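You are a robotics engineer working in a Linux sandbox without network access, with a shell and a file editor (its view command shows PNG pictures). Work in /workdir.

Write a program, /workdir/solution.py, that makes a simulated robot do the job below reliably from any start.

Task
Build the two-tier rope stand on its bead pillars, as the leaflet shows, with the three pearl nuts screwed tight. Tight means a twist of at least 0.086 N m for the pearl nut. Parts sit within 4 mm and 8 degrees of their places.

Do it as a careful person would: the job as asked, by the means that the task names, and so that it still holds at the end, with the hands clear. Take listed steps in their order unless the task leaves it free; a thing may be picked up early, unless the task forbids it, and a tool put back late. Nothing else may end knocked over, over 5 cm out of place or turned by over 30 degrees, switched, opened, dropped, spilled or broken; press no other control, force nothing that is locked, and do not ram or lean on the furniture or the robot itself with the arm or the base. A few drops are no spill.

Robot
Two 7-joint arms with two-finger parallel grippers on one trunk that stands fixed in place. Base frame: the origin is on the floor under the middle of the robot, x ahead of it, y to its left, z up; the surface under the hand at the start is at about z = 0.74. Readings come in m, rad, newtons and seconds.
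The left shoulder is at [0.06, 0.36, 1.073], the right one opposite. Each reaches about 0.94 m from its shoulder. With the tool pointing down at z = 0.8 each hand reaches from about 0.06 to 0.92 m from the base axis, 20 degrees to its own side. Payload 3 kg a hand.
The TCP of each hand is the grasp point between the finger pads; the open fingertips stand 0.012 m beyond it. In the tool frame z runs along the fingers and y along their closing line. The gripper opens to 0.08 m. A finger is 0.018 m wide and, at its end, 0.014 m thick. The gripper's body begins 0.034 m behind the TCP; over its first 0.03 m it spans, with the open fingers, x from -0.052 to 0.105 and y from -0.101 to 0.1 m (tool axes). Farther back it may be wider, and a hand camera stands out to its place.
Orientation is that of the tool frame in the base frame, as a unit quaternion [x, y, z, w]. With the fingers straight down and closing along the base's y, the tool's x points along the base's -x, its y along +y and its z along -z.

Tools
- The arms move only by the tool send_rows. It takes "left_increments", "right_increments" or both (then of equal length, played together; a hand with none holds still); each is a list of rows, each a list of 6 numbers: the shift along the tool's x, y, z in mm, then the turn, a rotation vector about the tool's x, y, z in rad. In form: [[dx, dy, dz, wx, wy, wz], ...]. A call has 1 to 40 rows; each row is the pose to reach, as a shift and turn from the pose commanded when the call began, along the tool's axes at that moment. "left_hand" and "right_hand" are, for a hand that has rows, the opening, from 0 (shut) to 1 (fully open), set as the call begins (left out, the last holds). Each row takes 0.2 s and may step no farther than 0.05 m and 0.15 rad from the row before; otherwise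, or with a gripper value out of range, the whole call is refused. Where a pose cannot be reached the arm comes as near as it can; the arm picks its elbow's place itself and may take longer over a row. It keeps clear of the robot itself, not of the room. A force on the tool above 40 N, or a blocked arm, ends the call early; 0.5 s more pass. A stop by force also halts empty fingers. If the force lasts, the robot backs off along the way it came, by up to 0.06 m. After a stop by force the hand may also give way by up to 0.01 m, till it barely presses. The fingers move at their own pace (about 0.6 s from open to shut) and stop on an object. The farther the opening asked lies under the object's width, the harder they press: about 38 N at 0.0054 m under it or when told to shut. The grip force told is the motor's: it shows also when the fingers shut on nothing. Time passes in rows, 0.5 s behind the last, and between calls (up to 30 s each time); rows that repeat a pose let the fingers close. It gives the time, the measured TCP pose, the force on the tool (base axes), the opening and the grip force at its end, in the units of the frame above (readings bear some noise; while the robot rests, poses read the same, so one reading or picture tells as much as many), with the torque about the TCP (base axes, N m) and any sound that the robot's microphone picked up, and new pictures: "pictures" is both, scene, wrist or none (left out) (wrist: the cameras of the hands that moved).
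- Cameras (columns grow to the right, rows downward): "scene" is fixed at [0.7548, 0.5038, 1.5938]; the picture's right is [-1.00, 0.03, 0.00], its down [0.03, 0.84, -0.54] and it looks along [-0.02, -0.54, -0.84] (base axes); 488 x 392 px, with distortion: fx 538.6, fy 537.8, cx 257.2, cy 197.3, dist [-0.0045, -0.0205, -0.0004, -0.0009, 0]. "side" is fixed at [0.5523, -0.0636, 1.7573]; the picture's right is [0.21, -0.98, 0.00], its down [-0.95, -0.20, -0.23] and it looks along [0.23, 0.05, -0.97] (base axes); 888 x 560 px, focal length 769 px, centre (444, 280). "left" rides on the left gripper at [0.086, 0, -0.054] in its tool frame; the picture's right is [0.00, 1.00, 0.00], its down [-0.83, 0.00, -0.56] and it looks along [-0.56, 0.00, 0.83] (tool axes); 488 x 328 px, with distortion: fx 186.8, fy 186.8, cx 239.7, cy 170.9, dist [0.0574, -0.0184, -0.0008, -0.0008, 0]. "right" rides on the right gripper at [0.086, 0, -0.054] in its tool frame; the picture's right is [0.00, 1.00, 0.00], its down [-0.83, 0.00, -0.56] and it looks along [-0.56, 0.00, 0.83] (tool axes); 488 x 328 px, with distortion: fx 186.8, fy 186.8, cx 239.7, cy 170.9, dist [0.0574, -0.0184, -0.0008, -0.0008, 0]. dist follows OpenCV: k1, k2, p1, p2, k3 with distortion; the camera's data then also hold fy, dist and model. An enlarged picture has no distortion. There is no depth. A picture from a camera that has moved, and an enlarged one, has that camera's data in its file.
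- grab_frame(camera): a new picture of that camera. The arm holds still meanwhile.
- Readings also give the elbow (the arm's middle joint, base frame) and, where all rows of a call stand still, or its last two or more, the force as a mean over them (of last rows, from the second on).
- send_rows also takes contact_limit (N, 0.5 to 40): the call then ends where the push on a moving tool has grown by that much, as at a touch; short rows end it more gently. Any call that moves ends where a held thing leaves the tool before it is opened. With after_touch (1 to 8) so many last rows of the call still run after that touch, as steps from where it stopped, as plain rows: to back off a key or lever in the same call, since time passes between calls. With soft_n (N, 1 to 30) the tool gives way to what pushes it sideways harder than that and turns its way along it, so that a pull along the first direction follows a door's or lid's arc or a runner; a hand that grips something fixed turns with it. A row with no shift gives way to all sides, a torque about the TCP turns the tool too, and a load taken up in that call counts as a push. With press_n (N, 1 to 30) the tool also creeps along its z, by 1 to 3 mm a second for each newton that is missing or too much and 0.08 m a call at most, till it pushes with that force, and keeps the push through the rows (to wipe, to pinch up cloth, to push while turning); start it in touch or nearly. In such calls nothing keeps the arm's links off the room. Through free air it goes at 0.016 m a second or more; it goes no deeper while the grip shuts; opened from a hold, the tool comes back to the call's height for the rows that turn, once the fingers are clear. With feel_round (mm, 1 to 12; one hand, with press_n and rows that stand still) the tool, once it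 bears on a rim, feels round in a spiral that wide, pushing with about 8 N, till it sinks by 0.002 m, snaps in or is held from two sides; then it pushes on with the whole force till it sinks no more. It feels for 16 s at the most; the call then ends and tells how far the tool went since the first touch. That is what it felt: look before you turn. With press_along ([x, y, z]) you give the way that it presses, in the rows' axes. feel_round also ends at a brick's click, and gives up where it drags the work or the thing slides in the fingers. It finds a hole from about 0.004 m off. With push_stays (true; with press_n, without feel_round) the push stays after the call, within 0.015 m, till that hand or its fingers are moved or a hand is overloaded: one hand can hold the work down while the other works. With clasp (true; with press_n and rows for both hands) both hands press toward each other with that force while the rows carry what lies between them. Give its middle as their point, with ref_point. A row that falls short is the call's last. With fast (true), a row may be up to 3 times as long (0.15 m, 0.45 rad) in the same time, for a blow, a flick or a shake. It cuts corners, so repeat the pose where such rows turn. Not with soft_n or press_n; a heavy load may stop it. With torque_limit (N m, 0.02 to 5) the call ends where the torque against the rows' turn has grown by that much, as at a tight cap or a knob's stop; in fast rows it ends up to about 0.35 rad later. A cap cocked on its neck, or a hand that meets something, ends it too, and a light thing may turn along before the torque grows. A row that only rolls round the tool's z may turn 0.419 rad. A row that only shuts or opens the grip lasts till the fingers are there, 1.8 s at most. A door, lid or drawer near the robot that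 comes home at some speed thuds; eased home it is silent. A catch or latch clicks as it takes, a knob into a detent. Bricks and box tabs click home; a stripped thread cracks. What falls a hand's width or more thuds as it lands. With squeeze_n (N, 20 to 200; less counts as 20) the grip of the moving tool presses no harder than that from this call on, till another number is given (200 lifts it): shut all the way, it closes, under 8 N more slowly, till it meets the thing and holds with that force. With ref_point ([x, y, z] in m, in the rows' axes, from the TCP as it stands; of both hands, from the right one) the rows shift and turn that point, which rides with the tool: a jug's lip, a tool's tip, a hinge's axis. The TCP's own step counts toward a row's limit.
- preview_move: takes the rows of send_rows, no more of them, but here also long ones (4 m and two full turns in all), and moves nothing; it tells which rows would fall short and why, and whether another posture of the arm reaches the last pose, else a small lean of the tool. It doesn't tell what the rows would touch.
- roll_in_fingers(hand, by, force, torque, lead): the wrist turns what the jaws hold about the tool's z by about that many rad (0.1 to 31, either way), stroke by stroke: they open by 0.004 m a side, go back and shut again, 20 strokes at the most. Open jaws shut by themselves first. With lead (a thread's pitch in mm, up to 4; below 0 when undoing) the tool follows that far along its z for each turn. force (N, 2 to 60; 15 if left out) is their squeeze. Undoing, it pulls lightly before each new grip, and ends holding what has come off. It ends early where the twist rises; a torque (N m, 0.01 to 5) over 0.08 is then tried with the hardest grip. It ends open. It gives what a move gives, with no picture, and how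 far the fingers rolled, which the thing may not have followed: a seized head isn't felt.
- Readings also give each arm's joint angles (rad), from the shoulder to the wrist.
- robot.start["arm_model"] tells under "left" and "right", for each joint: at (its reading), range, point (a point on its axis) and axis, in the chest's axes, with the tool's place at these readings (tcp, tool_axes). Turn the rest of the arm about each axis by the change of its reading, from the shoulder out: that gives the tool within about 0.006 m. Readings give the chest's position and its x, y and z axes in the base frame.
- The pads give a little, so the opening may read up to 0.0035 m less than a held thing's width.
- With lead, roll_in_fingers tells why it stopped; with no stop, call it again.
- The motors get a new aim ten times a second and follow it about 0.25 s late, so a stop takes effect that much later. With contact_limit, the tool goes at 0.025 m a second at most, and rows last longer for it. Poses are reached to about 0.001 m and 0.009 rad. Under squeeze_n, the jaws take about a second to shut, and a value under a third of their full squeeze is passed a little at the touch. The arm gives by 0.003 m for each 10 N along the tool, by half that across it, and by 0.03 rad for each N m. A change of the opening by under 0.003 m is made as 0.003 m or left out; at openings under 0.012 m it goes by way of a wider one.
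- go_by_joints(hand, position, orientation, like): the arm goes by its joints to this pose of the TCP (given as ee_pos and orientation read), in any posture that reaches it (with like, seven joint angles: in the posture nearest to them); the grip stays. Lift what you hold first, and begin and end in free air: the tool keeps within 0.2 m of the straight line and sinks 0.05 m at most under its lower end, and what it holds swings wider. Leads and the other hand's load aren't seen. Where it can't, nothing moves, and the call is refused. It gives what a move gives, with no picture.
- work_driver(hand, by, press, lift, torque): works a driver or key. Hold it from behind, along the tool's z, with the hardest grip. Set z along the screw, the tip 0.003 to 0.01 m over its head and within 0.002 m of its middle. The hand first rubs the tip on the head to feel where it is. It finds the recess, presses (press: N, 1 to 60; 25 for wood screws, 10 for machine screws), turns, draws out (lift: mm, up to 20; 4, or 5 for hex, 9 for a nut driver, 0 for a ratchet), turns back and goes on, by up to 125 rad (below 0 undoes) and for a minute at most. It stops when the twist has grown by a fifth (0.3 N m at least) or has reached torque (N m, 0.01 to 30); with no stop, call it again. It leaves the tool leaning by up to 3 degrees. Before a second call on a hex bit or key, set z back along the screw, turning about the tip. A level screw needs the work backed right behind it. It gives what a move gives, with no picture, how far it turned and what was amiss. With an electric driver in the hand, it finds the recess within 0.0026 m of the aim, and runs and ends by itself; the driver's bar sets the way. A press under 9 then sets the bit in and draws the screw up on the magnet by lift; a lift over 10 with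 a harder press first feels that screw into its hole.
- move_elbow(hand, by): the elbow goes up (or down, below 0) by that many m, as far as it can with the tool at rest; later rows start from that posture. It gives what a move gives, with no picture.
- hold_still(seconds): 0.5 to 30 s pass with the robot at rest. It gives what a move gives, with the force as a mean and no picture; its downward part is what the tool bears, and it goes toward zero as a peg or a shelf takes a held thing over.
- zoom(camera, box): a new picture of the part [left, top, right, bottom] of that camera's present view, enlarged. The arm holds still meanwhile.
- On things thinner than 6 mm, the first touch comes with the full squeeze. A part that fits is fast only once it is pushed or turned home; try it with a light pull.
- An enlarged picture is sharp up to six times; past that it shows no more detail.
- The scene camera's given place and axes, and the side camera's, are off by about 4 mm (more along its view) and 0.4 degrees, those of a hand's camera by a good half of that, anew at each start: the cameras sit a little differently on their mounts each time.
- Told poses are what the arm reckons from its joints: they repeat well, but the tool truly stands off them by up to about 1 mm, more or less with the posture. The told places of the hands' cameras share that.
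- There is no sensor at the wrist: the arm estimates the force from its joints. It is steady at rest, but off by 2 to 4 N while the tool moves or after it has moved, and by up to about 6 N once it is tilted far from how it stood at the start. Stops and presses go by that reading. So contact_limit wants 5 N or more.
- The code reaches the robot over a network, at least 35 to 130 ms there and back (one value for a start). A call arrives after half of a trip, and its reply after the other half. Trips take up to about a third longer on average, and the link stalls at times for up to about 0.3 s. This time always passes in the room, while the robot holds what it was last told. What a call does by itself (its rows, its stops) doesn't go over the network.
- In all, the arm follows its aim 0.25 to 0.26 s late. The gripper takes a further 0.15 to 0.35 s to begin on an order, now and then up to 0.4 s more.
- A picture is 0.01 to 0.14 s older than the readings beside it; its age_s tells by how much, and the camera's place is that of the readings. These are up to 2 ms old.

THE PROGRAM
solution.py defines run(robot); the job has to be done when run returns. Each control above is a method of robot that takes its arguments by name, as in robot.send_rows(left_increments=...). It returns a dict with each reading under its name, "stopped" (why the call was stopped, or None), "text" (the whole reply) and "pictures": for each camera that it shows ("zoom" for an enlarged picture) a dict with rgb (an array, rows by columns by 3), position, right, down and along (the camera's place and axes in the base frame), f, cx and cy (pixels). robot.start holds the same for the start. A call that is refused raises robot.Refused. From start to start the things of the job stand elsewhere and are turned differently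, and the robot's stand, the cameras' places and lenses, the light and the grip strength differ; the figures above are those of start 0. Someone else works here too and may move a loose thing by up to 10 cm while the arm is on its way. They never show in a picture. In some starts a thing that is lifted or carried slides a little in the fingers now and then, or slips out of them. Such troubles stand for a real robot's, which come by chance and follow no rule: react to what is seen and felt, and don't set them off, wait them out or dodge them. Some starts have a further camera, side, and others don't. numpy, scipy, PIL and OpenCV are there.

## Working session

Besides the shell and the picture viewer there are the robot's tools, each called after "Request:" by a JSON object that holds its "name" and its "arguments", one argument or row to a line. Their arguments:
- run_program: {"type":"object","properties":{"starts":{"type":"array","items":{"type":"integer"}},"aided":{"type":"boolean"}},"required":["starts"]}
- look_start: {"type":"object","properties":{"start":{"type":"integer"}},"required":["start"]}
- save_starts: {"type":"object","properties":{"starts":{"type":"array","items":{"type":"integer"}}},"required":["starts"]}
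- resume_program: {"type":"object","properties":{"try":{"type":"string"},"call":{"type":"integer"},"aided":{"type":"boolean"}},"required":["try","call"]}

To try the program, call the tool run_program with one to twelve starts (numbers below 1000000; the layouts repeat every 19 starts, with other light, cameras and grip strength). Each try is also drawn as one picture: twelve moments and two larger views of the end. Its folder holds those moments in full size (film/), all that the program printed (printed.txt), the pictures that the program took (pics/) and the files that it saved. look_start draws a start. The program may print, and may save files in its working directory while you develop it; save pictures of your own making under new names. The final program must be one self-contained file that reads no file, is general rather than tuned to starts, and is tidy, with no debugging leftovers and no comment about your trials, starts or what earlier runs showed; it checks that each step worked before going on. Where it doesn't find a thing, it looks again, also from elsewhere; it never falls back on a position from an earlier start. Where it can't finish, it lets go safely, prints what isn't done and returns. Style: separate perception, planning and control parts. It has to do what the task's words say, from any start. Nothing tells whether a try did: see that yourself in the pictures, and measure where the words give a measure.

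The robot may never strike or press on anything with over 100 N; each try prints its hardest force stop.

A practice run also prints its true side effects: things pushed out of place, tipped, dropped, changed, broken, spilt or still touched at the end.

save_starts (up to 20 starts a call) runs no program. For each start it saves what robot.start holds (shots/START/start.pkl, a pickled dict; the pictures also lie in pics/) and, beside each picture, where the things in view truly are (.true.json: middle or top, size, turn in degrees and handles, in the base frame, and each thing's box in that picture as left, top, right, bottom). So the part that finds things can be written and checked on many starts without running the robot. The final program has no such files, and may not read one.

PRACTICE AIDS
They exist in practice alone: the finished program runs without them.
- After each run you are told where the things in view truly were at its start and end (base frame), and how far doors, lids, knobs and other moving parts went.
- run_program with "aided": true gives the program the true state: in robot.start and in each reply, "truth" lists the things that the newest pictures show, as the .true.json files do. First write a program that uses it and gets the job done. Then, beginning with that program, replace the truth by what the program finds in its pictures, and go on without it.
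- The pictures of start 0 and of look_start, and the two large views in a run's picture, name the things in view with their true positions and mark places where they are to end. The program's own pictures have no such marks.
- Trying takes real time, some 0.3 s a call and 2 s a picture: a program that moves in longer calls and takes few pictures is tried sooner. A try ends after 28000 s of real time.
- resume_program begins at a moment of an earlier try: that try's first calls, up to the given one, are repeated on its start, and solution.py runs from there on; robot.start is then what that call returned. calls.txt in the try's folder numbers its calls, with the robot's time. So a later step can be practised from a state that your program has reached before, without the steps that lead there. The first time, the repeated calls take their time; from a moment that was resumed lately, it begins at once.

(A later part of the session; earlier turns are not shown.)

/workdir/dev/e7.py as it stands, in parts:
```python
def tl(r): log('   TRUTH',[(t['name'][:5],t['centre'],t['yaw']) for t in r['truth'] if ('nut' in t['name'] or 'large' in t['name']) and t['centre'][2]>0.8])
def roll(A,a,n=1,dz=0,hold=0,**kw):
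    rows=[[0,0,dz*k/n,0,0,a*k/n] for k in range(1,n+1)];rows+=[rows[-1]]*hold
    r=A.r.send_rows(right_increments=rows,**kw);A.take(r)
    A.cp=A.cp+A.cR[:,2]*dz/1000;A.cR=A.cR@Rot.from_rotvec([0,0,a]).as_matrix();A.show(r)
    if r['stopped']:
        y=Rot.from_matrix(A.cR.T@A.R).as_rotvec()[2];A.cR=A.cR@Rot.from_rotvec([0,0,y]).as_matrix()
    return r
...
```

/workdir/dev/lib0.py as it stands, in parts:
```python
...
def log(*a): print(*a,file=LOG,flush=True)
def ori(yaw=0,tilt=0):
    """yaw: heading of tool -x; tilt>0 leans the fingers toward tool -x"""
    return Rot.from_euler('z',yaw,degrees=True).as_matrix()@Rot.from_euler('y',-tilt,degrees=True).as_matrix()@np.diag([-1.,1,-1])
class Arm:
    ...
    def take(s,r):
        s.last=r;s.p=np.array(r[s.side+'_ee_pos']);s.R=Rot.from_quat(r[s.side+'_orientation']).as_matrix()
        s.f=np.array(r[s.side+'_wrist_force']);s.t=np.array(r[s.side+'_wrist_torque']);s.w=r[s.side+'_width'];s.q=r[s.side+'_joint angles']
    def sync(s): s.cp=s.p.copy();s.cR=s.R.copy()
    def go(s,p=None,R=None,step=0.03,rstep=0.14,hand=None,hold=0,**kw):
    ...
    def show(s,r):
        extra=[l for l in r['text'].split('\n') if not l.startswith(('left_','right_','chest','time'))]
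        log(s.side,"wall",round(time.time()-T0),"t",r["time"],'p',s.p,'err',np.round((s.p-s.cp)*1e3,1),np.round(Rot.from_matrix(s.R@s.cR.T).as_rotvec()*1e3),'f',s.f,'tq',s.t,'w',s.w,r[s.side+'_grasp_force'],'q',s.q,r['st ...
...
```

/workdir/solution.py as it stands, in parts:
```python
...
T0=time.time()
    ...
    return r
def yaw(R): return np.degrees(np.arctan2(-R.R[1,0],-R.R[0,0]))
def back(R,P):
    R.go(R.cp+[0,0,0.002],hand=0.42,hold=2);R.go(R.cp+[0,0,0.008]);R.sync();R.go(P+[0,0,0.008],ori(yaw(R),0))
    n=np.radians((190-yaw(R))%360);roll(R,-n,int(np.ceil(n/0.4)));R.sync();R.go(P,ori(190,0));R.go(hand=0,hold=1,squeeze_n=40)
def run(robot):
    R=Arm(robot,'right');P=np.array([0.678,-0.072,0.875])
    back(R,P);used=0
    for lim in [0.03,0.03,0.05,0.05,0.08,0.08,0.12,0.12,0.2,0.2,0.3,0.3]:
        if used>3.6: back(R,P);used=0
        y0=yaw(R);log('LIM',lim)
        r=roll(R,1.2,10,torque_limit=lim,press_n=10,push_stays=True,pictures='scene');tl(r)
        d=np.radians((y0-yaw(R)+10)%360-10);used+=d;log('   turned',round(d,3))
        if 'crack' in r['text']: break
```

```bash
cd /workdir; tail -1 runs/012_start8/calls.txt; python3 - <<'E'
s=open('dev/e7.py').read()
s=s[:s.index('def run')]+'''def yaw(R): return np.degrees(np.arctan2(-R.R[1,0],-R.R[0,0]))
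def back(R,P,sq,to=100):
    R.go(R.cp+[0,0,0.005],hand=0.42,hold=2);R.go(R.cp+[0,0,0.008]);R.sync();R.go(P+[0,0,0.008],ori(yaw(R),0))
    n=np.radians((to-yaw(R)+180)%360-180);roll(R,-n,int(np.ceil(abs(n)/0.4))+1);R.sync();R.go(P,ori(to,0));R.go(hand=0,hold=1,squeeze_n=sq)
def tw(R,a,n,lim,tag):
    y0=yaw(R);log(tag,a,lim)
    rows=[[0]*6]*3+[[0,0,0,0,0,a*k/n] for k in range(1,n+1)]
    kw={'torque_limit':lim} if lim else {}
    r=R.r.send_rows(right_increments=rows,press_n=10,pictures='scene',**kw);R.take(r);R.show(r);tl(r)
    log('   turned',round(np.radians((y0-yaw(R)+180)%360-180),3));R.cR=ori(yaw(R),0);return r['stopped']
def run(robot):
    R=Arm(robot,'right');P=np.array([0.678,-0.073,0.875])
    back(R,P,20)
    for lim in [0.14,0.18,0.22,0.26]:
        if not tw(R,0.25,5,lim,'FWD'): break
    back(R,P,60)
    for lim in [0.08,0.12,0.16,0.2,0.25,0.3]:
        if not tw(R,-0.25,5,lim,'REV'): break
    tw(R,-1.2,3,None,'UNDO')
    back(R,P,20,170)
    tw(R,3.2,8,0.12,'FAST')
    back(R,P,60)
    for lim in [0.08,0.12,0.16,0.2,0.25,0.3]:
        if not tw(R,-0.25,5,lim,'REV'): break
    tw(R,-0.8,2,None,'UNDO')
    back(R,P,20,170)
    tw(R,3.2,8,0.12,'FAST');tw(R,0.25,5,0.15,'CONF');tw(R,0.1,3,None,'NIP')
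    back(R,P,60)
    for lim in [0.08,0.12,0.16,0.2,0.25,0.3]:
        if not tw(R,-0.25,5,lim,'REV'): break
'''
open('dev/e9.py','w').write(s)
E
cat dev/lib0.py dev/e9.py > solution.py
```

```text
184 418.1 s send_rows
```

Request:
{"name": "resume_program", "arguments": {
  "try": "012_start8",
  "call": 184,
  "aided": true
}}

```text
start 8: the program ran to its end; ended at 498 s after 57 calls; force stops 0; side effects: tt nut is still touched; picture: runs/013_start8/film.png
truly, at the start (base frame, m): large rope tray middle [0.8, -0.05, 0.801], turned -90.0 degrees; small rope tray middle [0.82, -0.265, 0.76], turned -90.0 degrees; pillar bead middle [0.865, 0.11, 0.762], turned -90.0 degrees; pillar bead middle [0.795, 0.18, 0.762], turned -90.0 degrees; pillar bead middle [0.725, 0.25, 0.762], turned -90.0 degrees; pillar pearl middle [0.795, 0.11, 0.762], turned -90.0 degrees; pillar pearl middle [0.725, 0.18, 0.762], turned -90.0 degrees; pillar pearl middle [0.865, 0.25, 0.762], turned -90.0 degrees; pillar bead middle [0.725, 0.11, 0.762], turned -90.0 degrees; pillar bead middle [0.865, 0.18, 0.762], turned -90.0 degrees; pillar bead middle [0.795, 0.25, 0.762], turned -90.0 degrees; pearl nut middle [0.685, -0.2, 0.767], turned -90.0 degrees; pearl nut middle [0.685, -0.275, 0.767], turned -90.0 degrees; pearl nut middle [0.685, -0.35, 0.767], turned -90.0 degrees; brown work board middle [0.755, -0.05, 0.744], turned -90.0 degrees
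truly, at the end (base frame, m): large rope tray middle [0.7, -0.036, 0.801], turned -89.0 degrees; small rope tray middle [0.699, -0.036, 0.848], turned -89.0 degrees; pillar bead middle [0.679, -0.074, 0.824], turned -90.0 degrees; pillar bead middle [0.743, -0.035, 0.772], turned -88.0 degrees; pillar pearl middle [0.677, 0.002, 0.798], turned -86.0 degrees; pillar pearl middle [0.678, -0.075, 0.798], turned -91.0 degrees; pillar bead middle [0.678, 0.001, 0.772], turned -85.0 degrees; pillar bead middle [0.678, 0.002, 0.824], turned -86.0 degrees; pillar bead middle [0.679, -0.074, 0.772], turned -89.0 degrees; pearl nut middle [0.678, -0.074, 0.861], turned -133.0 degrees; pearl nut middle [0.685, -0.275, 0.767], turned -90.0 degrees; pearl nut middle [0.685, -0.35, 0.767], turned -90.0 degrees; brown work board middle [0.755, -0.05, 0.744], turned -90.0 degrees; leaflet middle [1.075, -0.021, 0.873], turned -86.0 degrees
```

```bash
cd /workdir/runs/013_start8; grep -A3 "^FWD\|^REV\|^UNDO\|^FAST\|^CONF\|^NIP" log.txt | grep -v "^--" | sed 's/"[a-z]* joints allow[^"]*"//; s/ q \[[^]]*\]//; s/^right //; s/ err \[[^]]*\] \[[^]]*\]//; s/; the commanded pose.*//; s/(right hand): the torque grew by the amount asked//; s/TRUTH//' | paste - - - - | tr -s ' ' | cut -c1-300
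```

```text
FWD 0.25 0.14	wall 156 t 427.0 p [ 0.6787 -0.0731 0.8747] f [ 0. -1.4 0.9] tq [ 0.21 0.08 -0.14] w 0.0244 17.3 stopped in row 5 	 [('large', [0.698, -0.033, 0.801], -87.0), ('pearl', [0.678, -0.073, 0.861], 160.0)]	 turned 0.009
FWD 0.25 0.18	wall 165 t 428.7 p [ 0.6787 -0.0732 0.8742] f [ 1.1 0.3 -0.2] tq [ 0.05 0.29 -0.1 ] w 0.0244 17.4 stopped in row 6 	 [('large', [0.698, -0.033, 0.801], -87.0), ('pearl', [0.679, -0.073, 0.861], 160.0)]	 turned 0.033
FWD 0.25 0.22	wall 179 t 431.6 p [ 0.6783 -0.0725 0.8731] f [ 1.3 -1.5 0.7] tq [0.4 0.14 0.03] w 0.0243 17.0 stopped in row 8 	 [('large', [0.698, -0.033, 0.801], -87.0), ('pearl', [0.679, -0.073, 0.861], 160.0)]	 turned 0.212
FWD 0.25 0.26	wall 189 t 433.6 p [ 0.6785 -0.0718 0.873 ] f [ 1.7 -1.5 1.4] tq [ 0.28 0.13 -0.29] w 0.0244 17.0 stopped in row 7 	 [('large', [0.698, -0.033, 0.801], -87.0), ('pearl', [0.679, -0.073, 0.861], 160.0)]	 turned 0.104
REV -0.25 0.08	wall 208 t 441.3 p [ 0.678 -0.0732 0.8748] f [-0.1 -1.8 0.2] tq [ 0.43 -0.03 0.2 ] w 0.0241 29.3 stopped in row 5 	 [('large', [0.698, -0.034, 0.801], -87.0), ('pearl', [0.678, -0.073, 0.861], 160.0)]	 turned -0.01
REV -0.25 0.12	wall 216 t 442.9 p [ 0.6779 -0.0731 0.8747] f [-0.2 -1.4 0.7] tq [0.36 0.05 0.12] w 0.0241 29.3 stopped in row 5 	 [('large', [0.699, -0.035, 0.801], -89.0), ('pearl', [0.678, -0.073, 0.861], 158.0)]	 turned -0.007
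REV -0.25 0.16	wall 225 t 444.7 p [ 0.6778 -0.0724 0.8744] f [-1.1 0. 1.5] tq [ 0.31 -0.11 0.14] w 0.0239 29.1 stopped in row 6 	 [('large', [0.7, -0.035, 0.801], -90.0), ('pearl', [0.678, -0.073, 0.861], 157.0)]	 turned -0.07
REV -0.25 0.2	wall 233 t 446.3 p [ 0.6778 -0.0722 0.8743] f [ 0.5 -1. 1. ] tq [ 0.4 -0.1 0.14] w 0.0239 29.0 stopped in row 5 	 [('large', [0.7, -0.035, 0.801], -90.0), ('pearl', [0.678, -0.073, 0.861], 157.0)]	 turned -0.014
REV -0.25 0.25	wall 241 t 448.0 p [ 0.6776 -0.0717 0.8743] f [0.5 0. 0.9] tq [ 0.2 -0.06 0.11] w 0.0241 29.3 stopped in row 6 	 [('large', [0.7, -0.035, 0.801], -91.0), ('pearl', [0.678, -0.073, 0.861], 156.0)]	 turned -0.038
REV -0.25 0.3	wall 249 t 449.8 p [ 0.6773 -0.0711 0.8742] f [ 0.7 -1.3 1.2] tq [0.3 0.13 0.03] w 0.0241 29.2 stopped in row 6 	 [('large', [0.7, -0.035, 0.801], -91.0), ('pearl', [0.678, -0.073, 0.861], 157.0)]	 turned -0.053
UNDO -1.2 None	wall 258 t 451.8 p [ 0.6773 -0.0718 0.8736] f [-4.8 -2.3 9.9] tq [-0.09 0.23 -0.14] w 0.0241 28.8 None []	 [('large', [0.701, -0.034, 0.801], -90.0), ('pearl', [0.679, -0.073, 0.861], -156.0)]	 turned -1.199
FAST 3.2 0.12	wall 281 t 460.8 p [ 0.6781 -0.0723 0.8747] f [ 0.5 -0.8 -0.2] tq [ 0.13 -0.02 -0.03] w 0.0244 17.1 stopped in row 5 	 [('large', [0.7, -0.035, 0.801], -89.0), ('pearl', [0.679, -0.074, 0.861], 176.0)]	 turned 0.477
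REV -0.25 0.08	wall 299 t 468.7 p [ 0.678 -0.0732 0.8748] f [ 0.6 -0.3 1.3] tq [ 0.26 0.16 -0.07] w 0.0239 28.8 stopped in row 5 	 [('large', [0.7, -0.036, 0.801], -89.0), ('pearl', [0.678, -0.074, 0.861], 177.0)]	 turned -0.004
REV -0.25 0.12	wall 306 t 470.3 p [ 0.678 -0.0731 0.8748] f [ 0.3 0. -0.5] tq [ 0.22 0.13 -0.04] w 0.0239 29.0 stopped in row 5 	 [('large', [0.7, -0.036, 0.801], -89.0), ('pearl', [0.678, -0.074, 0.861], 178.0)]	 turned -0.021
REV -0.25 0.16	wall 319 t 472.9 p [ 0.6781 -0.0731 0.8748] f [-5.4 -3. 11. ] tq [ 0.12 0.18 -0.16] w 0.0239 29.1 None []	 [('large', [0.7, -0.036, 0.801], -89.0), ('pearl', [0.678, -0.074, 0.861], -168.0)]	 turned -0.241
UNDO -0.8 None	wall 329 t 474.7 p [ 0.6781 -0.0732 0.8749] f [-4.6 -2.4 11.8] tq [0.05 0.06 0.1 ] w 0.0239 28.9 None []	 [('large', [0.7, -0.036, 0.801], -89.0), ('pearl', [0.678, -0.074, 0.861], -123.0)]	 turned -0.801
FAST 3.2 0.12	wall 364 t 483.3 p [ 0.678 -0.0736 0.8743] f [-1.7 0.2 1.1] tq [ 0.37 -0.13 -0.01] w 0.0244 17.3 stopped in row 5 	 [('large', [0.699, -0.036, 0.801], -89.0), ('pearl', [0.678, -0.074, 0.861], -132.0)]	 turned 0.167
CONF 0.25 0.15	wall 377 t 485.5 p [ 0.6781 -0.0735 0.8742] f [-4.8 -4.4 11. ] tq [ 0.22 -0.04 -0.04] w 0.0244 17.3 None []	 [('large', [0.7, -0.036, 0.801], -89.0), ('pearl', [0.678, -0.074, 0.861], -147.0)]	 turned 0.257
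NIP 0.1 None	wall 387 t 487.3 p [ 0.6783 -0.0734 0.8742] f [-4.5 -3.7 11.2] tq [ 0.23 -0.02 -0.03] w 0.0244 16.7 None []	 [('large', [0.7, -0.036, 0.801], -89.0), ('pearl', [0.679, -0.074, 0.861], -152.0)]	 turned 0.097
REV -0.25 0.08	wall 407 t 495.6 p [ 0.6782 -0.0731 0.8749] f [ 0. -2.3 1.7] tq [ 0.27 -0.01 -0.1 ] w 0.0241 29.4 stopped in row 6 	 [('large', [0.7, -0.036, 0.801], -89.0), ('pearl', [0.678, -0.074, 0.861], -147.0)]	 turned -0.092
REV -0.25 0.12	wall 419 t 497.9 p [ 0.6782 -0.0731 0.8749] f [-3.7 -3.1 10.6] tq [ 0.16 0.21 -0.08] w 0.0241 28.5 None []	 [('large', [0.7, -0.036, 0.801], -89.0), ('pearl', [0.678, -0.074, 0.861], -133.0)]	 turned -0.254
```

```bash
cd /workdir; df -h . | tail -1; mkdir -p src; cat > src/a_head.py <<'E'
"""Builds the two-tier rope stand: three pillars of beads, the small tray, three pearl nuts.

The file has four parts: what is known of the parts and the hand, perception,
planning, and control (the hands, then the steps of the job).
Lengths are in metres, angles in radians, places in the base frame.
"""
from dataclasses import dataclass, field

import cv2
import numpy as np
from scipy.optimize import least_squares
from scipy.spatial.transform import Rotation

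# ======================================================================================
# The parts and the hand
# ======================================================================================

LAYERS = ("blue", "pearl", "blue")  # the leaflet's order of beads, from below

BEAD_RADIUS, BEAD_HEIGHT = 0.015, 0.026
NUT_HEIGHT, BALL_RADIUS, COLLAR_RADIUS, COLLAR_HEIGHT = 0.036, 0.0125, 0.012, 0.016
BALL_HEIGHT = NUT_HEIGHT - BALL_RADIUS  # the middle of the nut's pearl over its foot
ROD_RADIUS, ROD_TOP, ROD_CIRCLE = 0.003, 0.103, 0.044
ROPE_RADIUS = 0.003
THREAD_PITCH, THREAD_TRAVEL = 0.001, 0.006


@dataclass(frozen=True)
class TraySize:
    radius: float  # of the blue rope's centre line
    height: float
    floor: float


LARGE = TraySize(radius=0.089, height=0.037, floor=0.010)
SMALL = TraySize(radius=0.075, height=0.023, floor=0.006)
PILLAR_TOP = LARGE.floor + len(LAYERS) * BEAD_HEIGHT

FULL_OPENING = 0.08
FINGERTIP = 0.012  # how far the fingers reach beyond the TCP
UP = np.array([0.0, 0.0, 1.0])


def unit(v):
    return v / np.linalg.norm(v, axis=-1, keepdims=True)


def heading(angle):
    """Level unit vectors at these angles."""
    angle = np.asarray(angle, float)
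    return np.stack([np.cos(angle), np.sin(angle), np.zeros_like(angle)], -1)


def wrap(angle, period=2 * np.pi):
    return (angle + period / 2) % period - period / 2


def attitude(pose):
    """The tool's axes for a pose [x, y, z, yaw, lean, roll].

    All angles zero: fingers down, closing along y. A lean swings the fingers
    away from the hand camera, towards the yaw's heading.
    """
    turn = Rotation.from_euler("ZYX", [pose[3], -pose[4], pose[5]]).as_matrix()
    return turn * [-1.0, 1.0, -1.0]


def make_pose(place, yaw, lean=0.0, roll=0.0):
    return np.array([*place, yaw, lean, roll], float)


def shifted(pose, by):
    return pose + np.r_[by, 0.0, 0.0, 0.0]


def raised(pose, by):
    return shifted(pose, by * UP)


@dataclass(eq=False)
class Part:
    """A loose bead ("blue", "pearl") or "nut". Its middle is that of the round body."""
    kind: str
    middle: np.ndarray
    axis: np.ndarray = field(default_factory=UP.copy)

    @property
    def drop(self):
        """From the middle to the foot."""
        return BALL_HEIGHT if self.kind == "nut" else BEAD_HEIGHT / 2

    @property
    def radius(self):
        return BALL_RADIUS if self.kind == "nut" else BEAD_RADIUS

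    @property
    def foot(self):
        return self.middle - self.drop * self.axis


@dataclass(eq=False)
class Tray:
    """A tray: the middle of its underside, and the bearing of its first rod or hole."""
    size: TraySize
    base: np.ndarray
    yaw: float

    def sites(self, height=0.0):
        """The three rods or holes at this height over the underside."""
        return self.base + ROD_CIRCLE * heading(self.yaw + np.arange(3) * 2 * np.pi / 3) + height * UP


@dataclass
class World:
    """What is believed to be where."""
    board: float
    stand: Tray = None
    top: Tray = None  # the small tray
    loose: list = field(default_factory=list)
    beads_on: list = field(default_factory=lambda: [0, 0, 0])
    top_on: bool = False
    nuts_on: list = field(default_factory=lambda: [False, False, False])

E
cat > src/c_plan.py <<'E'

# ======================================================================================
# Planning
# ======================================================================================

ARM_SPAN = 0.703  # from shoulder to wrist, with the elbow still a little bent
WRIST_BACK, WRIST_ASIDE, WRIST_RADIUS = 0.207, 0.088, 0.07
YAW_MIDDLE, YAW_PLAY = np.radians(47), np.radians(155)  # the last joint's range about the arm's bearing
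MARGIN = 0.003


def hand_boxes(opening):
    """The hand as boxes in the tool frame, each as its low and its high corner."""
    boxes = [
        [(-0.026, -0.104, -0.110), (0.026, 0.104, -0.034)],  # palm
        [(-0.053, -0.018, -0.100), (-0.026, 0.018, -0.048)],  # block on its back
        [(0.072, -0.015, -0.085), (0.110, 0.015, -0.046)],  # camera
        [(0.026, -0.007, -0.110), (0.072, 0.007, -0.065)],  # its stalk
        [(-0.075, -0.090, -0.250), (0.075, 0.090, -0.110)],  # wrist
    ]
    for thick, z_low, z_high in ((0.0145, -0.006, FINGERTIP), (0.021, -0.018, -0.006), (0.027, -0.034, -0.018)):
        boxes.append([(-0.01, opening / 2, z_low), (0.01, opening / 2 + thick, z_high)])
        boxes.append([(-0.01, -opening / 2 - thick, z_low), (0.01, -opening / 2, z_high)])
    return np.array(boxes)


def balls(places, radius):
    places = np.reshape(places, (-1, 3))
    return np.c_[places, np.full(len(places), radius)]


def part_balls(part):
    if part.kind == "nut":
        return np.r_[balls(part.middle, BALL_RADIUS), balls(part.foot + 0.008 * part.axis, 0.014)]
    return balls(part.middle, BEAD_RADIUS + 0.001)


def tray_balls(tray):
    ring = tray.base + tray.size.radius * heading(np.linspace(0, 2 * np.pi, 90, endpoint=False))
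    heights = np.arange(tray.size.height - ROPE_RADIUS, 0.0, -0.009)
    wall = balls([ring + h * UP for h in heights], ROPE_RADIUS + 0.0003)
    grid = np.mgrid[-6:7, -6:7, 0:1].reshape(3, -1).T * 0.014
    grid = grid[np.linalg.norm(grid, axis=1) < tray.size.radius]
    return np.r_[wall, balls(tray.base + grid + (tray.size.floor - 0.003) * UP, 0.003)]


def pillar_balls(world, k):
    """One rod with what is on it."""
    foot = world.stand.sites()[k]
    found = [balls(foot + np.arange(ROD_TOP - ROD_RADIUS, LARGE.floor, -0.006)[:, None] * UP, ROD_RADIUS)]
    for n in range(world.beads_on[k]):
        found.append(part_balls(Part("blue", foot + (LARGE.floor + (n + 0.5) * BEAD_HEIGHT) * UP)))
    if world.nuts_on[k]:
        found.append(part_balls(Part("nut", foot + (PILLAR_TOP + SMALL.floor + BALL_HEIGHT) * UP)))
    return np.concatenate(found)


def obstacles(world, without=()):
    """Everything on the board as balls (x, y, z, radius), less the things named."""
    found = [np.zeros((0, 4))]
    found += [part_balls(part) for part in world.loose if part not in without]
    found += [tray_balls(tray) for tray in (world.stand, world.top) if tray and tray not in without]
    if world.stand and "rods" not in without:
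        found += [pillar_balls(world, k) for k in range(3)]
    return np.concatenate(found)


def gap_between(some, others):
    if not len(some) or not len(others):
        return np.inf
    apart = np.linalg.norm(some[:, None, :3] - others[None, :, :3], axis=2)
    return (apart - some[:, 3:] - others[:, 3]).min()


def into_tool(pose, spheres):
    return np.c_[(spheres[:, :3] - pose[:3]) @ attitude(pose), spheres[:, 3]]


class Planner:
    """Reach and clearance for one arm."""

    def __init__(self, side, shoulder, world):
        self.shoulder, self.world = shoulder, world
        self.yaw_middle = YAW_MIDDLE if side == "right" else -YAW_MIDDLE

    def bearing(self, place):
        return np.arctan2(place[1] - self.shoulder[1], place[0] - self.shoulder[0])

    def distance(self, place):
        return np.linalg.norm((np.asarray(place) - self.shoulder)[..., :2], axis=-1)

    def unwound(self, place, yaw):
        """The same yaw, counted as the last joint would get there."""
        middle = self.bearing(place) + self.yaw_middle
        return middle + wrap(yaw - middle)

    def yaws(self, place, step=np.radians(10)):
        return self.bearing(place) + self.yaw_middle + np.arange(-YAW_PLAY + 0.02, YAW_PLAY, step)

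    def wrist(self, pose, axes):
        flange = pose[:3] - WRIST_BACK * axes[:, 2]
        inward = self.shoulder - flange
        return flange + WRIST_ASIDE * unit(inward - (inward @ axes[:, 2]) * axes[:, 2])

    def reaches(self, pose, slack=0.0):
        stretch = np.linalg.norm(self.wrist(pose, attitude(pose)) - self.shoulder)
        wound = abs(pose[3] - self.bearing(pose) - self.yaw_middle)
        return stretch <= ARM_SPAN + slack and wound <= YAW_PLAY + 15 * slack

    def clearance(self, pose, opening, things, load=None):
        """The least gap from the hand, and its load (balls in the tool frame), to things and board."""
        axes, boxes = attitude(pose), hand_boxes(opening)
        lowest = np.minimum(boxes[:, 0] * axes[2], boxes[:, 1] * axes[2]).sum(1).min()
        gap = pose[2] + lowest - self.world.board + MARGIN
        if not len(things):
            return gap
        local = into_tool(pose, things)
        outside = np.maximum(np.maximum(boxes[:, None, 0] - local[:, :3], local[:, :3] - boxes[:, None, 1]), 0)
        gap = min(gap, (np.linalg.norm(outside, axis=2) - local[:, 3]).min())
        gap = min(gap, gap_between(balls(self.wrist(pose, axes), WRIST_RADIUS), things))
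        return gap if load is None else min(gap, gap_between(load, local))

    def path_clearance(self, poses, opening, things, load=None, enough=0.0):
        """The least gap along straight legs through these poses; below 0 if out of reach."""
        least = np.inf
        for a, b in zip(poses, poses[1:]):
            steps = int(max(np.linalg.norm(b[:3] - a[:3]) / 0.012, np.abs(b[3:] - a[3:]).max() / 0.12)) + 1
            for pose in np.linspace(a, b, steps + 1)[1:]:
                if not self.reaches(pose, slack=0.008):
                    return -1.0
                least = min(least, self.clearance(pose, opening, things, load))
                if least < enough:
                    return least
        return least

    def route(self, start, goal, opening, things, load=None):
        """Waypoints from start to goal: straight if that is clear, else over the things, turning nearer in."""
        ends = min(self.clearance(pose, opening, things, load) for pose in (start, goal))
        wanted = min(0.012, ends - 0.001)
        options = [[goal]]
        lowest = max(start[2], goal[2])
        for z in lowest + np.arange(0.0, 0.17, 0.02):
            over_start, over_goal = raised(start, z - start[2]), raised(goal, z - goal[2])
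            between = (over_start[:3] + over_goal[:3]) / 2
            between -= max(self.distance(between) - 0.66, 0.0) * heading(self.bearing(between))
            options.append([over_start, over_goal, goal])
            options.append([over_start, np.r_[between, start[3:]], np.r_[between, goal[3:]], over_goal, goal])
        for legs in options:
            if self.path_clearance([start] + legs, opening, things, load, wanted) >= wanted:
                return legs
        return None

    def best_descent(self, options, opening, things, hover):
        """Of (cost, pose) options, the cheapest that can be come down on from hover, with room to spare."""
        best, best_cost = None, np.inf
        for cost, pose in sorted(options, key=lambda option: option[0]):
            if cost >= best_cost:
                break
            if not (self.reaches(pose) and self.reaches(raised(pose, hover))):
                continue
            gap = min(self.clearance(raised(pose, h), opening, things) for h in np.linspace(0, hover, 5))
            cost += 150 * max(0.007 - gap, 0.0)
            if gap >= MARGIN and cost < best_cost:
                best, best_cost = pose, cost
        return best_cost, best

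    def grasp(self, part, beyond, opening, leans, hover):
        """(cost, pose) to take an upright part with its middle so far beyond the TCP."""
        options = []
        for lean in leans:
            for yaw in self.yaws(part.middle):
                pose = make_pose(part.middle, yaw, lean)
                cost = 3 * abs(lean) + 0.06 * abs(yaw - self.bearing(pose))
                options.append((cost, shifted(pose, -beyond * attitude(pose)[:, 2])))
        return self.best_descent(options, opening, obstacles(self.world, [part]), hover)

    def rim_grasps(self, tray, depth):
        """Upright poses that pinch a tray's wall midway between two rods or holes, the TCP so far under its top."""
        for gap in tray.yaw + np.pi / 3 + np.arange(3) * 2 * np.pi / 3:
            place = tray.base + tray.size.radius * heading(gap) + (tray.size.height - depth) * UP
            for across in (np.pi / 2, -np.pi / 2):
                yield make_pose(place, self.unwound(place, gap + across))

    def carried(self, pose, pivot, to, turn):
        """The pose once the held thing's point `pivot` is at `to`, turned about the vertical."""
        place = to + Rotation.from_rotvec(turn * UP).apply(pose[:3] - pivot)
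        return np.r_[place, pose[3] + turn, pose[4:]]


def work_spot(world, planners):
    """The nearest place for the large tray where upright hands of both arms reach all three rods."""
    stand = world.stand
    others = obstacles(world, [stand, "rods"])
    others = others[others[:, 2] < world.board + 0.06]
    moves = np.mgrid[-50:21, -40:41, 0:1].reshape(3, -1).T * 0.004
    stretch = np.max([p.distance(stand.sites() + moves[:, None]).max(1) for p in planners], axis=0)
    moves = moves[stretch < 0.83]
    cost = np.linalg.norm(moves, axis=1) + 4 * np.maximum(stretch[stretch < 0.83] - 0.783, 0)

    def room(places):
        apart = np.linalg.norm(places[:, None, :2] - others[:, :2], axis=2) - others[:, 3]
        return apart.min(1, initial=1.0) - LARGE.radius - ROPE_RADIUS

    cost += 3 * np.maximum(0.028 - room(stand.base + moves), 0)
    least = min(0.008, room(stand.base[None])[0] - 0.001)
    for move in moves[np.argsort(cost)]:
        if room(stand.base + np.linspace(0, 1, 15)[:, None] * move).min() >= least:
            return stand.base + move
    return None

E
cat > src/d_hand.py <<'E'

# ======================================================================================
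# Control: one hand
# ======================================================================================

class Setback(Exception):
    """A step did not work out; it may be tried again after a new look."""


class Hand:
    """Moves one arm and keeps track of the pose that it was last told."""

    def __init__(self, robot, side, world):
        self.robot, self.side, self.world = robot, side, world
        start = robot.start
        shoulder = np.array(start["arm_model"][side]["point"][0]) @ np.array(start["chest axes"])
        self.plan = Planner(side, shoulder + start["chest position"], world)
        self.load = None  # what it carries, as balls in the tool frame
        self._read(start)
        self.aim = self.pose.copy()

    def _read(self, reply):
        place = np.array(reply[self.side + "_ee_pos"])
        axes = Rotation.from_quat(reply[self.side + "_orientation"]).as_matrix()
        yaw, pitch, roll = Rotation.from_matrix(axes * [-1.0, 1.0, -1.0]).as_euler("ZYX")
        self.pose = make_pose(place, self.plan.unwound(place, yaw), -pitch, roll)
        self.opening = reply[self.side + "_width"]
        self.squeeze = reply[self.side + "_grasp_force"]

    def _send(self, rows, end, opening=None, **options):
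        """Plays rows that lead to the pose `end`. Tells why they were stopped, if so."""
        options[self.side + "_increments"] = np.round(rows, 5).tolist()
        if opening is not None:
            options[self.side + "_hand"] = min(opening / FULL_OPENING, 1.0)
        reply = self.robot.send_rows(**options)
        self._read(reply)
        miss = self.pose - end
        miss[3] = wrap(miss[3])
        self.pose[3] = end[3] + miss[3]
        self.miss = miss
        lost_track = np.linalg.norm(miss[:3]) > 0.002 or np.abs(miss[3:]).max() > 0.02
        self.aim = self.pose.copy() if reply["stopped"] or lost_track else end + 0.2 * miss
        return reply["stopped"]

    def _follow(self, poses, opening=None, **options):
        """Plays a list of poses, in as many calls as that takes."""
        while len(poses):
            axes = attitude(self.aim)
            rows = []
            for pose in poses[:40]:
                turn = Rotation.from_matrix(axes.T @ attitude(pose)).as_rotvec()
                if rows and np.linalg.norm(turn) > 2.8:
                    break
                rows.append(np.r_[1000 * (pose[:3] - self.aim[:3]) @ axes, turn])
            stopped = self._send(rows, poses[len(rows) - 1], opening, **options)
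            poses = poses[len(rows):]
            if stopped:
                return stopped
            if poses and np.linalg.norm(self.miss[:3]) > 0.005:
                return "fell short"
        return None

    def _steps(self, waypoints, step):
        poses, here = [], self.aim
        for there in waypoints:
            count = max(np.linalg.norm(there[:3] - here[:3]) / step, np.linalg.norm(there[3:] - here[3:]) / 0.115)
            if count > 0.01:
                poses += poses[-1:] + list(np.linspace(here, there, int(count) + 2)[1:])
            here = there
        return poses or [here]

    def move(self, *waypoints, step=0.03, opening=None):
        """Goes straight through the waypoints and checks that it got there."""
        stopped = self._follow(self._steps(waypoints, step), opening)
        if stopped or np.linalg.norm(self.miss[:3]) > 0.005 or np.abs(self.miss[3:]).max() > 0.04:
            raise Setback(f"the {self.side} hand did not get there ({stopped or 'fell short'})")

    def travel(self, goal, opening=None, without=()):
        """Goes to the goal by a way that is clear of all that is known."""
        widest = max(self.opening, opening or 0.0)
        legs = self.plan.route(self.aim, goal, widest, obstacles(self.world, without), self.load)
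        if legs is None:
            raise Setback(f"no clear way for the {self.side} hand")
        self.move(*legs, opening=opening)

    def feel(self, goal, limit=6.0, step=0.01):
        """Goes gently towards the goal. Tells whether a touch ended the move."""
        return bool(self._follow(self._steps([goal], step), contact_limit=limit))

    def settle(self, goal):
        """Goes to a near goal and corrects what the arm's friction leaves over."""
        self.move(goal)
        for _ in range(2):
            if np.linalg.norm(self.pose[:2] - goal[:2]) < 0.0006:
                break
            self.move(shifted(self.aim, np.r_[goal[:2] - self.pose[:2], 0.0]))

    def shut(self, force):
        self._follow([self.aim] * 2, 0.0, squeeze_n=force)

    def open(self, opening):
        self.load = None
        self._follow([self.aim] * 2, opening)

    def spin(self, angle, sink=0.0, rate=0.41, **options):
        """Rolls the upright tool clockwise, seen from above, while it sinks. `rate` is the turn a row."""
        share = np.linspace(0, 1, int(abs(angle) / rate) + 2)[1:, None]
        end = self.aim + [0, 0, -sink, -angle, 0, 0]
        return self._send(share * [0, 0, 1000 * sink, 0, 0, angle], end, **options)

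E
cat > dev/collect.py <<'E'
import pickle,time
LOG=open('log.txt','w');T0=time.time();REC=open('rec.pkl','wb')
def log(*a): print(f'[{time.time()-T0:.0f}]',*a,file=LOG,flush=True)
np.set_printoptions(precision=4,suppress=True,linewidth=200)
class Spy:
    def __init__(s,r): s.r=r;s.start=r.start;s.Refused=r.Refused;s.state=r.start;s.truth=r.start.get('truth');s.tag='';s.n=0
    def __getattr__(s,name):
        def f(**kw):
            r=getattr(s.r,name)(**kw);s.n+=1
            if 'left_ee_pos' in r: s.state=r
            if r.get('truth') is not None and r.get('pictures'): s.truth=r['truth']
            ex=[l for l in r['text'].split('\n') if not l.startswith(('left_','right_','chest','time')) and 'joints allow' not in l and 'times;' not in l]
            if name not in('zoom','grab_frame'):
                sd='left' if 'left_increments' in kw or kw.get('hand')=='left' else 'right'
                log(' ',s.n,r['time'],sd[0],r[sd+'_ee_pos'],'w',r[sd+'_width'],r[sd+'_grasp_force'],'f',r[sd+'_wrist_force'],'q',np.round(r[sd+'_joint angles'],1).tolist(),{k:v for k,v in kw.items() if 'incr' not in k},'|'.join(ex)[:300])
            for k,p in (r.get('pictures') or {}).items():
                d=dict(p);d['png']=cv2.imencode('.png',d.pop('rgb'))[1]
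                pickle.dump(dict(tag=s.tag,n=s.n,cam=kw.get('camera',k),zoom=name=='zoom',pic=d,truth=r.get('truth'),state={a:b for a,b in s.state.items() if a.startswith(('left','right','time'))}),REC);REC.flush()
            return r
        return f
def proj(c,P):
    P=np.asarray(P,float)-c['position'];z=P@c['along']
    return np.stack([c['cx']+c['f']*(P@c['right'])/z,c['cy']+c['f']*(P@c['down'])/z],-1),z
KIND={'pillar bead':'blue','pillar pearl':'pearl','pearl nut':'nut'}
class Oracle:
    def __init__(s,robot): s.r=robot
    def shot(s,cam,tag,zooms=()):
        s.r.tag=tag;c=s.r.grab_frame(camera=cam)['pictures'][cam];s.truth=s.r.truth
        for P,half in zooms:
            uv,z=proj(c,P);H,W=c['rgb'].shape[:2];h=min(max(half*c['f']/z,H/12),H/2);w=h*W/H
            uv=np.clip(uv,[w,h],[W-w,H-h]);s.r.zoom(camera=cam,box=[int(round(b)) for b in (uv[0]-w,uv[1]-h,uv[0]+w,uv[1]+h)])
        return c
    def parts(s,truth):
        return [(Part(KIND[t['name']],np.array(t['centre'])+(0.0055*UP if t['name']=='pearl nut' else 0)),t) for t in truth if t['name'] in KIND]
    def near(s,kind,p):
        c=[x for x in s.parts(s.truth) if x[0].kind==kind]
        return min(c,key=lambda x:np.linalg.norm(x[0].middle-p)) if c else (None,None)
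    def tray(s,truth,name,size):
        for t in truth:
            if t['name']==name: return Tray(size,np.r_[t['centre'][:2],t['foot_top_z'][0]],np.radians(t['yaw']+90))
def run(robot):
    robot=Spy(robot);O=Oracle(robot);W=World(0.749);tr=robot.truth
    W.stand=O.tray(tr,'large rope tray',LARGE);W.top=O.tray(tr,'small rope tray',SMALL);W.loose=[p for p,t in O.parts(tr)]
    L,R=Hand(robot,'left',W),Hand(robot,'right',W)
    def refresh(why):
        T=[]
        for cam in ('scene','side'): O.shot(cam,'refresh');T+=[t for t in O.truth if t not in T]
        new=[(p,t) for p,t in O.parts(T) if np.linalg.norm((p.middle-W.stand.sites())[:,:2],axis=1).min()>0.005]
        for p,t in new:
            if min([np.linalg.norm(p.middle-q.middle) for q in W.loose]+[1])>0.003: log('EVENT',why,'new place',t)
        W.loose=[p for p,t in new if t['tilt']<10 and t['foot_top_z'][0]<0.752]
        for nm,a in (('large rope tray','stand'),('small rope tray','top')):
            t=O.tray(T,nm,getattr(W,a).size)
            if t:
                if np.linalg.norm(t.base-getattr(W,a).base)>0.003: log('EVENT',why,nm,'now',t.base,np.degrees(t.yaw))
                setattr(W,a,t)
    def park(h): h.travel(make_pose([0.52,0.33*np.sign(h.plan.shoulder[1]),0.98],0))
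    def fingers(h): return [(h.pose[:3]+attitude(h.pose)@[0,s*h.opening/2*1.15,0],0.02) for s in(-1,1)]
    for h,y in ((L,0.15),(R,-0.2)):
        h.travel(make_pose([0.72,y,0.95],0),opening=0.08);O.shot(h.side,'survey',fingers(h));park(h)
    refresh('survey')
    def rim_take(h,tray,depth,force,opening):
        cost,g=h.plan.best_descent([(h.plan.distance(p)+0.02*abs(p[3]),p) for p in h.plan.rim_grasps(tray,depth)],opening,obstacles(W),0.11)
        h.travel(raised(g,0.11),opening=opening);O.shot(h.side,'hover_'+('large' if tray.size is LARGE else 'small'),[(p,0.02) for p in tray.sites(ROD_TOP if tray.size is LARGE else SMALL.floor)])
        t=O.tray(O.truth,'large rope tray' if tray.size is LARGE else 'small rope tray',tray.size)
        if np.linalg.norm(t.base-tray.base)>0.003: raise Setback('tray moved')
        h.move(raised(g,0.02));h.feel(g);h.shut(force);return g
    def attempt(f,*a):
        for k in range(3):
            try: return f(*a)
            except Setback as e:
                log('EVENT setback',f.__name__,e)
                for h in (L,R):
                    if h.pose[0]>0.56:
                        O.shot(h.side,'setback');h.open(0.045);h.move(raised(h.aim,max(0.0,0.9-h.aim[2])));O.shot(h.side,'setback2');park(h)
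                refresh('setback')
        raise SystemExit
    def pull():
        spot=work_spot(W,[L.plan,R.plan]);log('spot',spot)
        g=rim_take(R,W.stand,0.008,25,0.026);R.move(shifted(g,spot-W.stand.base),step=0.01);R.open(0.026);W.stand.base=spot;R.move(raised(R.aim,0.11))
    attempt(pull);park(R);refresh('pull')
    for h in (R,L):
        sg=1 if h is R else -1
        for yaw,lean in ((0,0),(1.6*sg,0.0),(3.1*sg,-0.35),(-0.9*sg,0.3)):
            p=make_pose([0,0,0],yaw,lean);A=attitude(p);look=A@[-0.5,0,0.866];p[:3]=W.stand.base+0.09*UP-0.165*look-A@[0.086,0,-0.054]
            h.travel(p,opening=0.08);O.shot(h.side,'calib',[(W.stand.base+0.08*UP,0.065)]+(fingers(h) if yaw==0 else []))
        if h is R: park(R)
    def take(h,kinds,beyond,leans,opening):
        opts=[(h.plan.grasp(p,beyond,opening,leans,0.05),p) for p in W.loose if p.kind==kinds]
        opts=[o for o in opts if o[0][1] is not None]
        if not opts: log('EVENT none left',kinds);return None,None
        (cost,g),part=min(opts,key=lambda o:o[0][0]+0.2*h.plan.distance(o[1].middle));log('take',kinds,part.middle,np.degrees(g[3:5]))
        h.travel(raised(g,0.05),opening=opening);O.shot(h.side,'hover_'+kinds,[(part.middle,0.028)])
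        q,t=O.near(kinds,part.middle)
        if q is None or np.linalg.norm(q.middle-part.middle)>0.003: raise Setback('part moved')
        h.move(raised(g,0.018));h.feel(g);h.shut(25)
        if abs(h.opening-2*part.radius)>0.003: raise Setback('missed')
        W.loose.remove(part);off=(part.middle-h.pose[:3])@attitude(h.pose)
        O.shot(h.side,'gripped_'+kinds,[(part.middle,0.024)])
        h.move(raised(g,0.02));h.load=into_tool(g,part_balls(part));return part,g
    def over(h,part,g,k,depth):
        tip=W.stand.sites(ROD_TOP)[k];best=None
        for yaw in h.plan.yaws(tip):
            p=h.plan.carried(g,part.foot,tip,yaw-g[3])
            if not(h.plan.reaches(p) and h.plan.reaches(raised(p,0.02))): continue
            d=0
            while d<depth and h.plan.clearance(raised(p,-d-0.002),0.04 if part.kind!='nut' else 0.025,obstacles(W))>=(0.003 if part.kind!='nut' else 0): d+=0.002
            c=-d*100+0.05*abs(yaw-g[3])
            if best is None or c<best[0]: best=(c,p,d)
        _,p,d=best
        h.travel(raised(p,0.018));mid=h.pose[:3]+attitude(h.pose)@((part.middle-g[:3])@attitude(g))
        O.shot(h.side,f'held_{part.kind}_{k}',[(mid-0.004*UP,0.028),(W.stand.base+0.085*UP,0.07)])
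        q,t=O.near(part.kind,mid);err=(q.middle-mid)
        log('held',part.kind,'err',np.round(err@attitude(h.pose)*1000,1),'tilt',t['tilt'],'depth',d,'yaw',np.degrees(p[3]))
        if np.linalg.norm(err)>0.0025 or t['tilt']>3: log('EVENT slid',t);p=shifted(p,-err)
        s=O.tray(O.truth,'large rope tray',LARGE)
        if s:
            if np.linalg.norm(s.base-W.stand.base)>0.003: log('EVENT stand moved',s.base)
            p=shifted(p,s.sites()[k]-W.stand.sites()[k]);W.stand=s
        h.settle(raised(p,0.005));return p,d
    def bead(kind,k):
        part,g=take(L,kind,0.004,np.radians([0,-10,-18,-25,-32]),0.044)
        if part is None: return
        seat=ROD_TOP-LARGE.floor-W.beads_on[k]*BEAD_HEIGHT
        p,d=over(L,part,g,k,seat-0.002)
        if L.feel(raised(p,-d)): log('EVENT touch at',L.pose[2]-p[2])
        L.open(0.04);L.move(raised(p,0.02));W.beads_on[k]+=1;O.shot('left',f'placed_{k}_{W.beads_on[k]}',[(W.stand.base+0.06*UP,0.07)])
    for kind in LAYERS:
        for k in range(3): attempt(bead,kind,k)
    park(L);refresh('beads')
    def lid():
        p=make_pose(W.stand.base+[0.02,0,0.16],0);R.travel(p,opening=0.06);O.shot('right','pillars',[(q,0.02) for q in W.stand.sites(ROD_TOP-0.005)])
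        g=rim_take(R,W.top,0.002,60,0.024);t=W.top;O.shot('right','gripped_top',[(q,0.02) for q in t.sites(SMALL.floor)])
        R.move(raised(g,0.03));R.load=into_tool(g,tray_balls(t));dest=W.stand.base+ROD_TOP*UP
        p=R.plan.carried(g,t.base,dest,wrap(W.stand.yaw-t.yaw,2*np.pi/3));R.travel(raised(p,0.02),without=[t])
        O.shot('right','held_top',[(q,0.02) for q in W.stand.sites(ROD_TOP+0.02+SMALL.floor)])
        tt=[x for x in O.truth if x['name']=='small rope tray'][0];err=np.array(tt['centre'])-dest-(0.02+0.0115)*UP;log('held top',np.round(err*1000,1),tt['tilt'],tt['yaw'])
        if np.linalg.norm(err)>0.0025 or tt['tilt']>2: log('EVENT slid top',tt);p=shifted(p,-err)
        R.settle(raised(p,0.005));O.shot('right','near_top',[(q,0.02) for q in W.stand.sites(ROD_TOP+0.005+SMALL.floor)])
        R.feel(raised(p,-0.02),step=0.005);log('top sank',R.pose[2]-p[2]);O.shot('right','seated_top');R.open(0.02);R.move(raised(R.aim,0.04))
    attempt(lid);refresh('lid')
    def nut(k):
        p=make_pose(W.stand.base+[0.02,0,0.17],0);R.travel(p,opening=0.06);O.shot('right','studs',[(q,0.02) for q in W.stand.sites(ROD_TOP-0.005)])
        part,g=take(R,'nut',0.007,[0.0],0.04)
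        if part is None: return
        p,d=over(R,part,g,k,0.003);R.feel(raised(p,-0.006),limit=5,step=0.003);log('nut sank',R.pose[2]-p[2]);O.shot('right','on_stud',[(R.pose[:3]-0.015*UP,0.028)])
        R.move(raised(p,0.02));R.travel(raised(g,0.02));R.feel(g);R.open(0.04);R.move(raised(g,0.05))
    for k in range(3): attempt(nut,k)
    park(R);refresh('end')
E
cat src/a_head.py src/c_plan.py src/d_hand.py dev/collect.py > solution.py; python3 -c "import ast;ast.parse(open('solution.py').read())"
```

```text
/dev/vda        252G  1.6G   80G   2% /
```

Request:
{"name": "run_program", "arguments": {
  "starts": [9],
  "aided": true
}}

```text
start 9: the program crashed; ended at 10 s after 12 calls; force stops 0; side effects: none; picture: runs/014_start9/film.png
truly, at the start (base frame, m): large rope tray middle [0.795, -0.053, 0.801], turned -89.0 degrees; small rope tray middle [0.819, -0.267, 0.76], turned -89.0 degrees; pillar bead middle [0.857, 0.108, 0.762], turned -89.0 degrees; pillar bead middle [0.786, 0.177, 0.762], turned -89.0 degrees; pillar bead middle [0.715, 0.246, 0.762], turned -89.0 degrees; pillar pearl middle [0.787, 0.107, 0.762], turned -89.0 degrees; pillar pearl middle [0.716, 0.176, 0.762], turned -89.0 degrees; pillar pearl middle [0.855, 0.248, 0.762], turned -89.0 degrees; pillar bead middle [0.717, 0.106, 0.762], turned -89.0 degrees; pillar bead middle [0.856, 0.178, 0.762], turned -89.0 degrees; pillar bead middle [0.785, 0.247, 0.762], turned -89.0 degrees; pearl nut middle [0.683, -0.205, 0.767], turned -89.0 degrees; pearl nut middle [0.684, -0.28, 0.767], turned -89.0 degrees; pearl nut middle [0.686, -0.355, 0.767], turned -89.0 degrees; brown work board middle [0.75, -0.054, 0.744], turned -89.0 degrees
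truly, at the end (base frame, m): large rope tray middle [0.795, -0.053, 0.801], turned -89.0 degrees; small rope tray middle [0.819, -0.267, 0.76], turned -89.0 degrees; pillar bead middle [0.857, 0.108, 0.762], turned -89.0 degrees; pillar bead middle [0.786, 0.177, 0.762], turned -89.0 degrees; pillar bead middle [0.715, 0.246, 0.762], turned -89.0 degrees; pillar pearl middle [0.787, 0.107, 0.762], turned -89.0 degrees; pillar pearl middle [0.716, 0.176, 0.762], turned -89.0 degrees; pillar pearl middle [0.855, 0.248, 0.762], turned -89.0 degrees; pillar bead middle [0.717, 0.106, 0.762], turned -89.0 degrees; pillar bead middle [0.856, 0.178, 0.762], turned -89.0 degrees; pillar bead middle [0.785, 0.247, 0.762], turned -89.0 degrees; pearl nut middle [0.683, -0.205, 0.767], turned -89.0 degrees; pearl nut middle [0.684, -0.28, 0.767], turned -89.0 degrees; pearl nut middle [0.686, -0.355, 0.767], turned -89.0 degrees; brown work board middle [0.75, -0.054, 0.744], turned -89.0 degrees
Traceback (most recent call last):
  File "solution.py", line 524, in run
    attempt(pull);park(R);refresh('pull')
    ~~~~~~~^^^^^^
  File "solution.py", line 513, in attempt
    try: return f(*a)
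                ~^^^^
  File "solution.py", line 523, in pull
    g=rim_take(R,W.stand,0.008,25,0.026);R.move(shifted(g,spot-W.stand.base),step=0.01);R.open(0.026);W.stand.base=spot;R.move(raised(R.aim,0.11))
  File "solution.py", line 506, in rim_take
    cost,g=h.plan.best_descent([(h.plan.distance(p)+0.02*abs(p[3]),p) for p in h.plan.rim_grasps(tray,depth)],opening,obstacles(W),0.11)
                                 ~~~~~~~~~~~~~~~^^^
  File "solution.py", line 213, in distance
    return np.linalg.norm((np.asarray(place) - self.shoulder)[..., :2], axis=-1)
                           ~~~~~~~~~~~~~~~~~~^~~~~~~~~~~~~~~
ValueError: operands could not be broadcast together with shapes (6,) (3,)
```

```bash
cd /workdir/runs/014_start9; grep -v "^\[[0-9]*\]   " log.txt | cut -c1-250; tail -2 log.txt | cut -c1-300
```

```text
[12] spot [ 0.695 -0.029  0.749]
[11]   10 9.5 r [0.5199, -0.3301, 0.9796] w 0.08 0.0 f [-0.8, 1.0, -2.8] q [0.1, -0.1, -0.0, 2.5, 0.0, 0.8, 0.1] {} 
[12] spot [ 0.695 -0.029  0.749]
```

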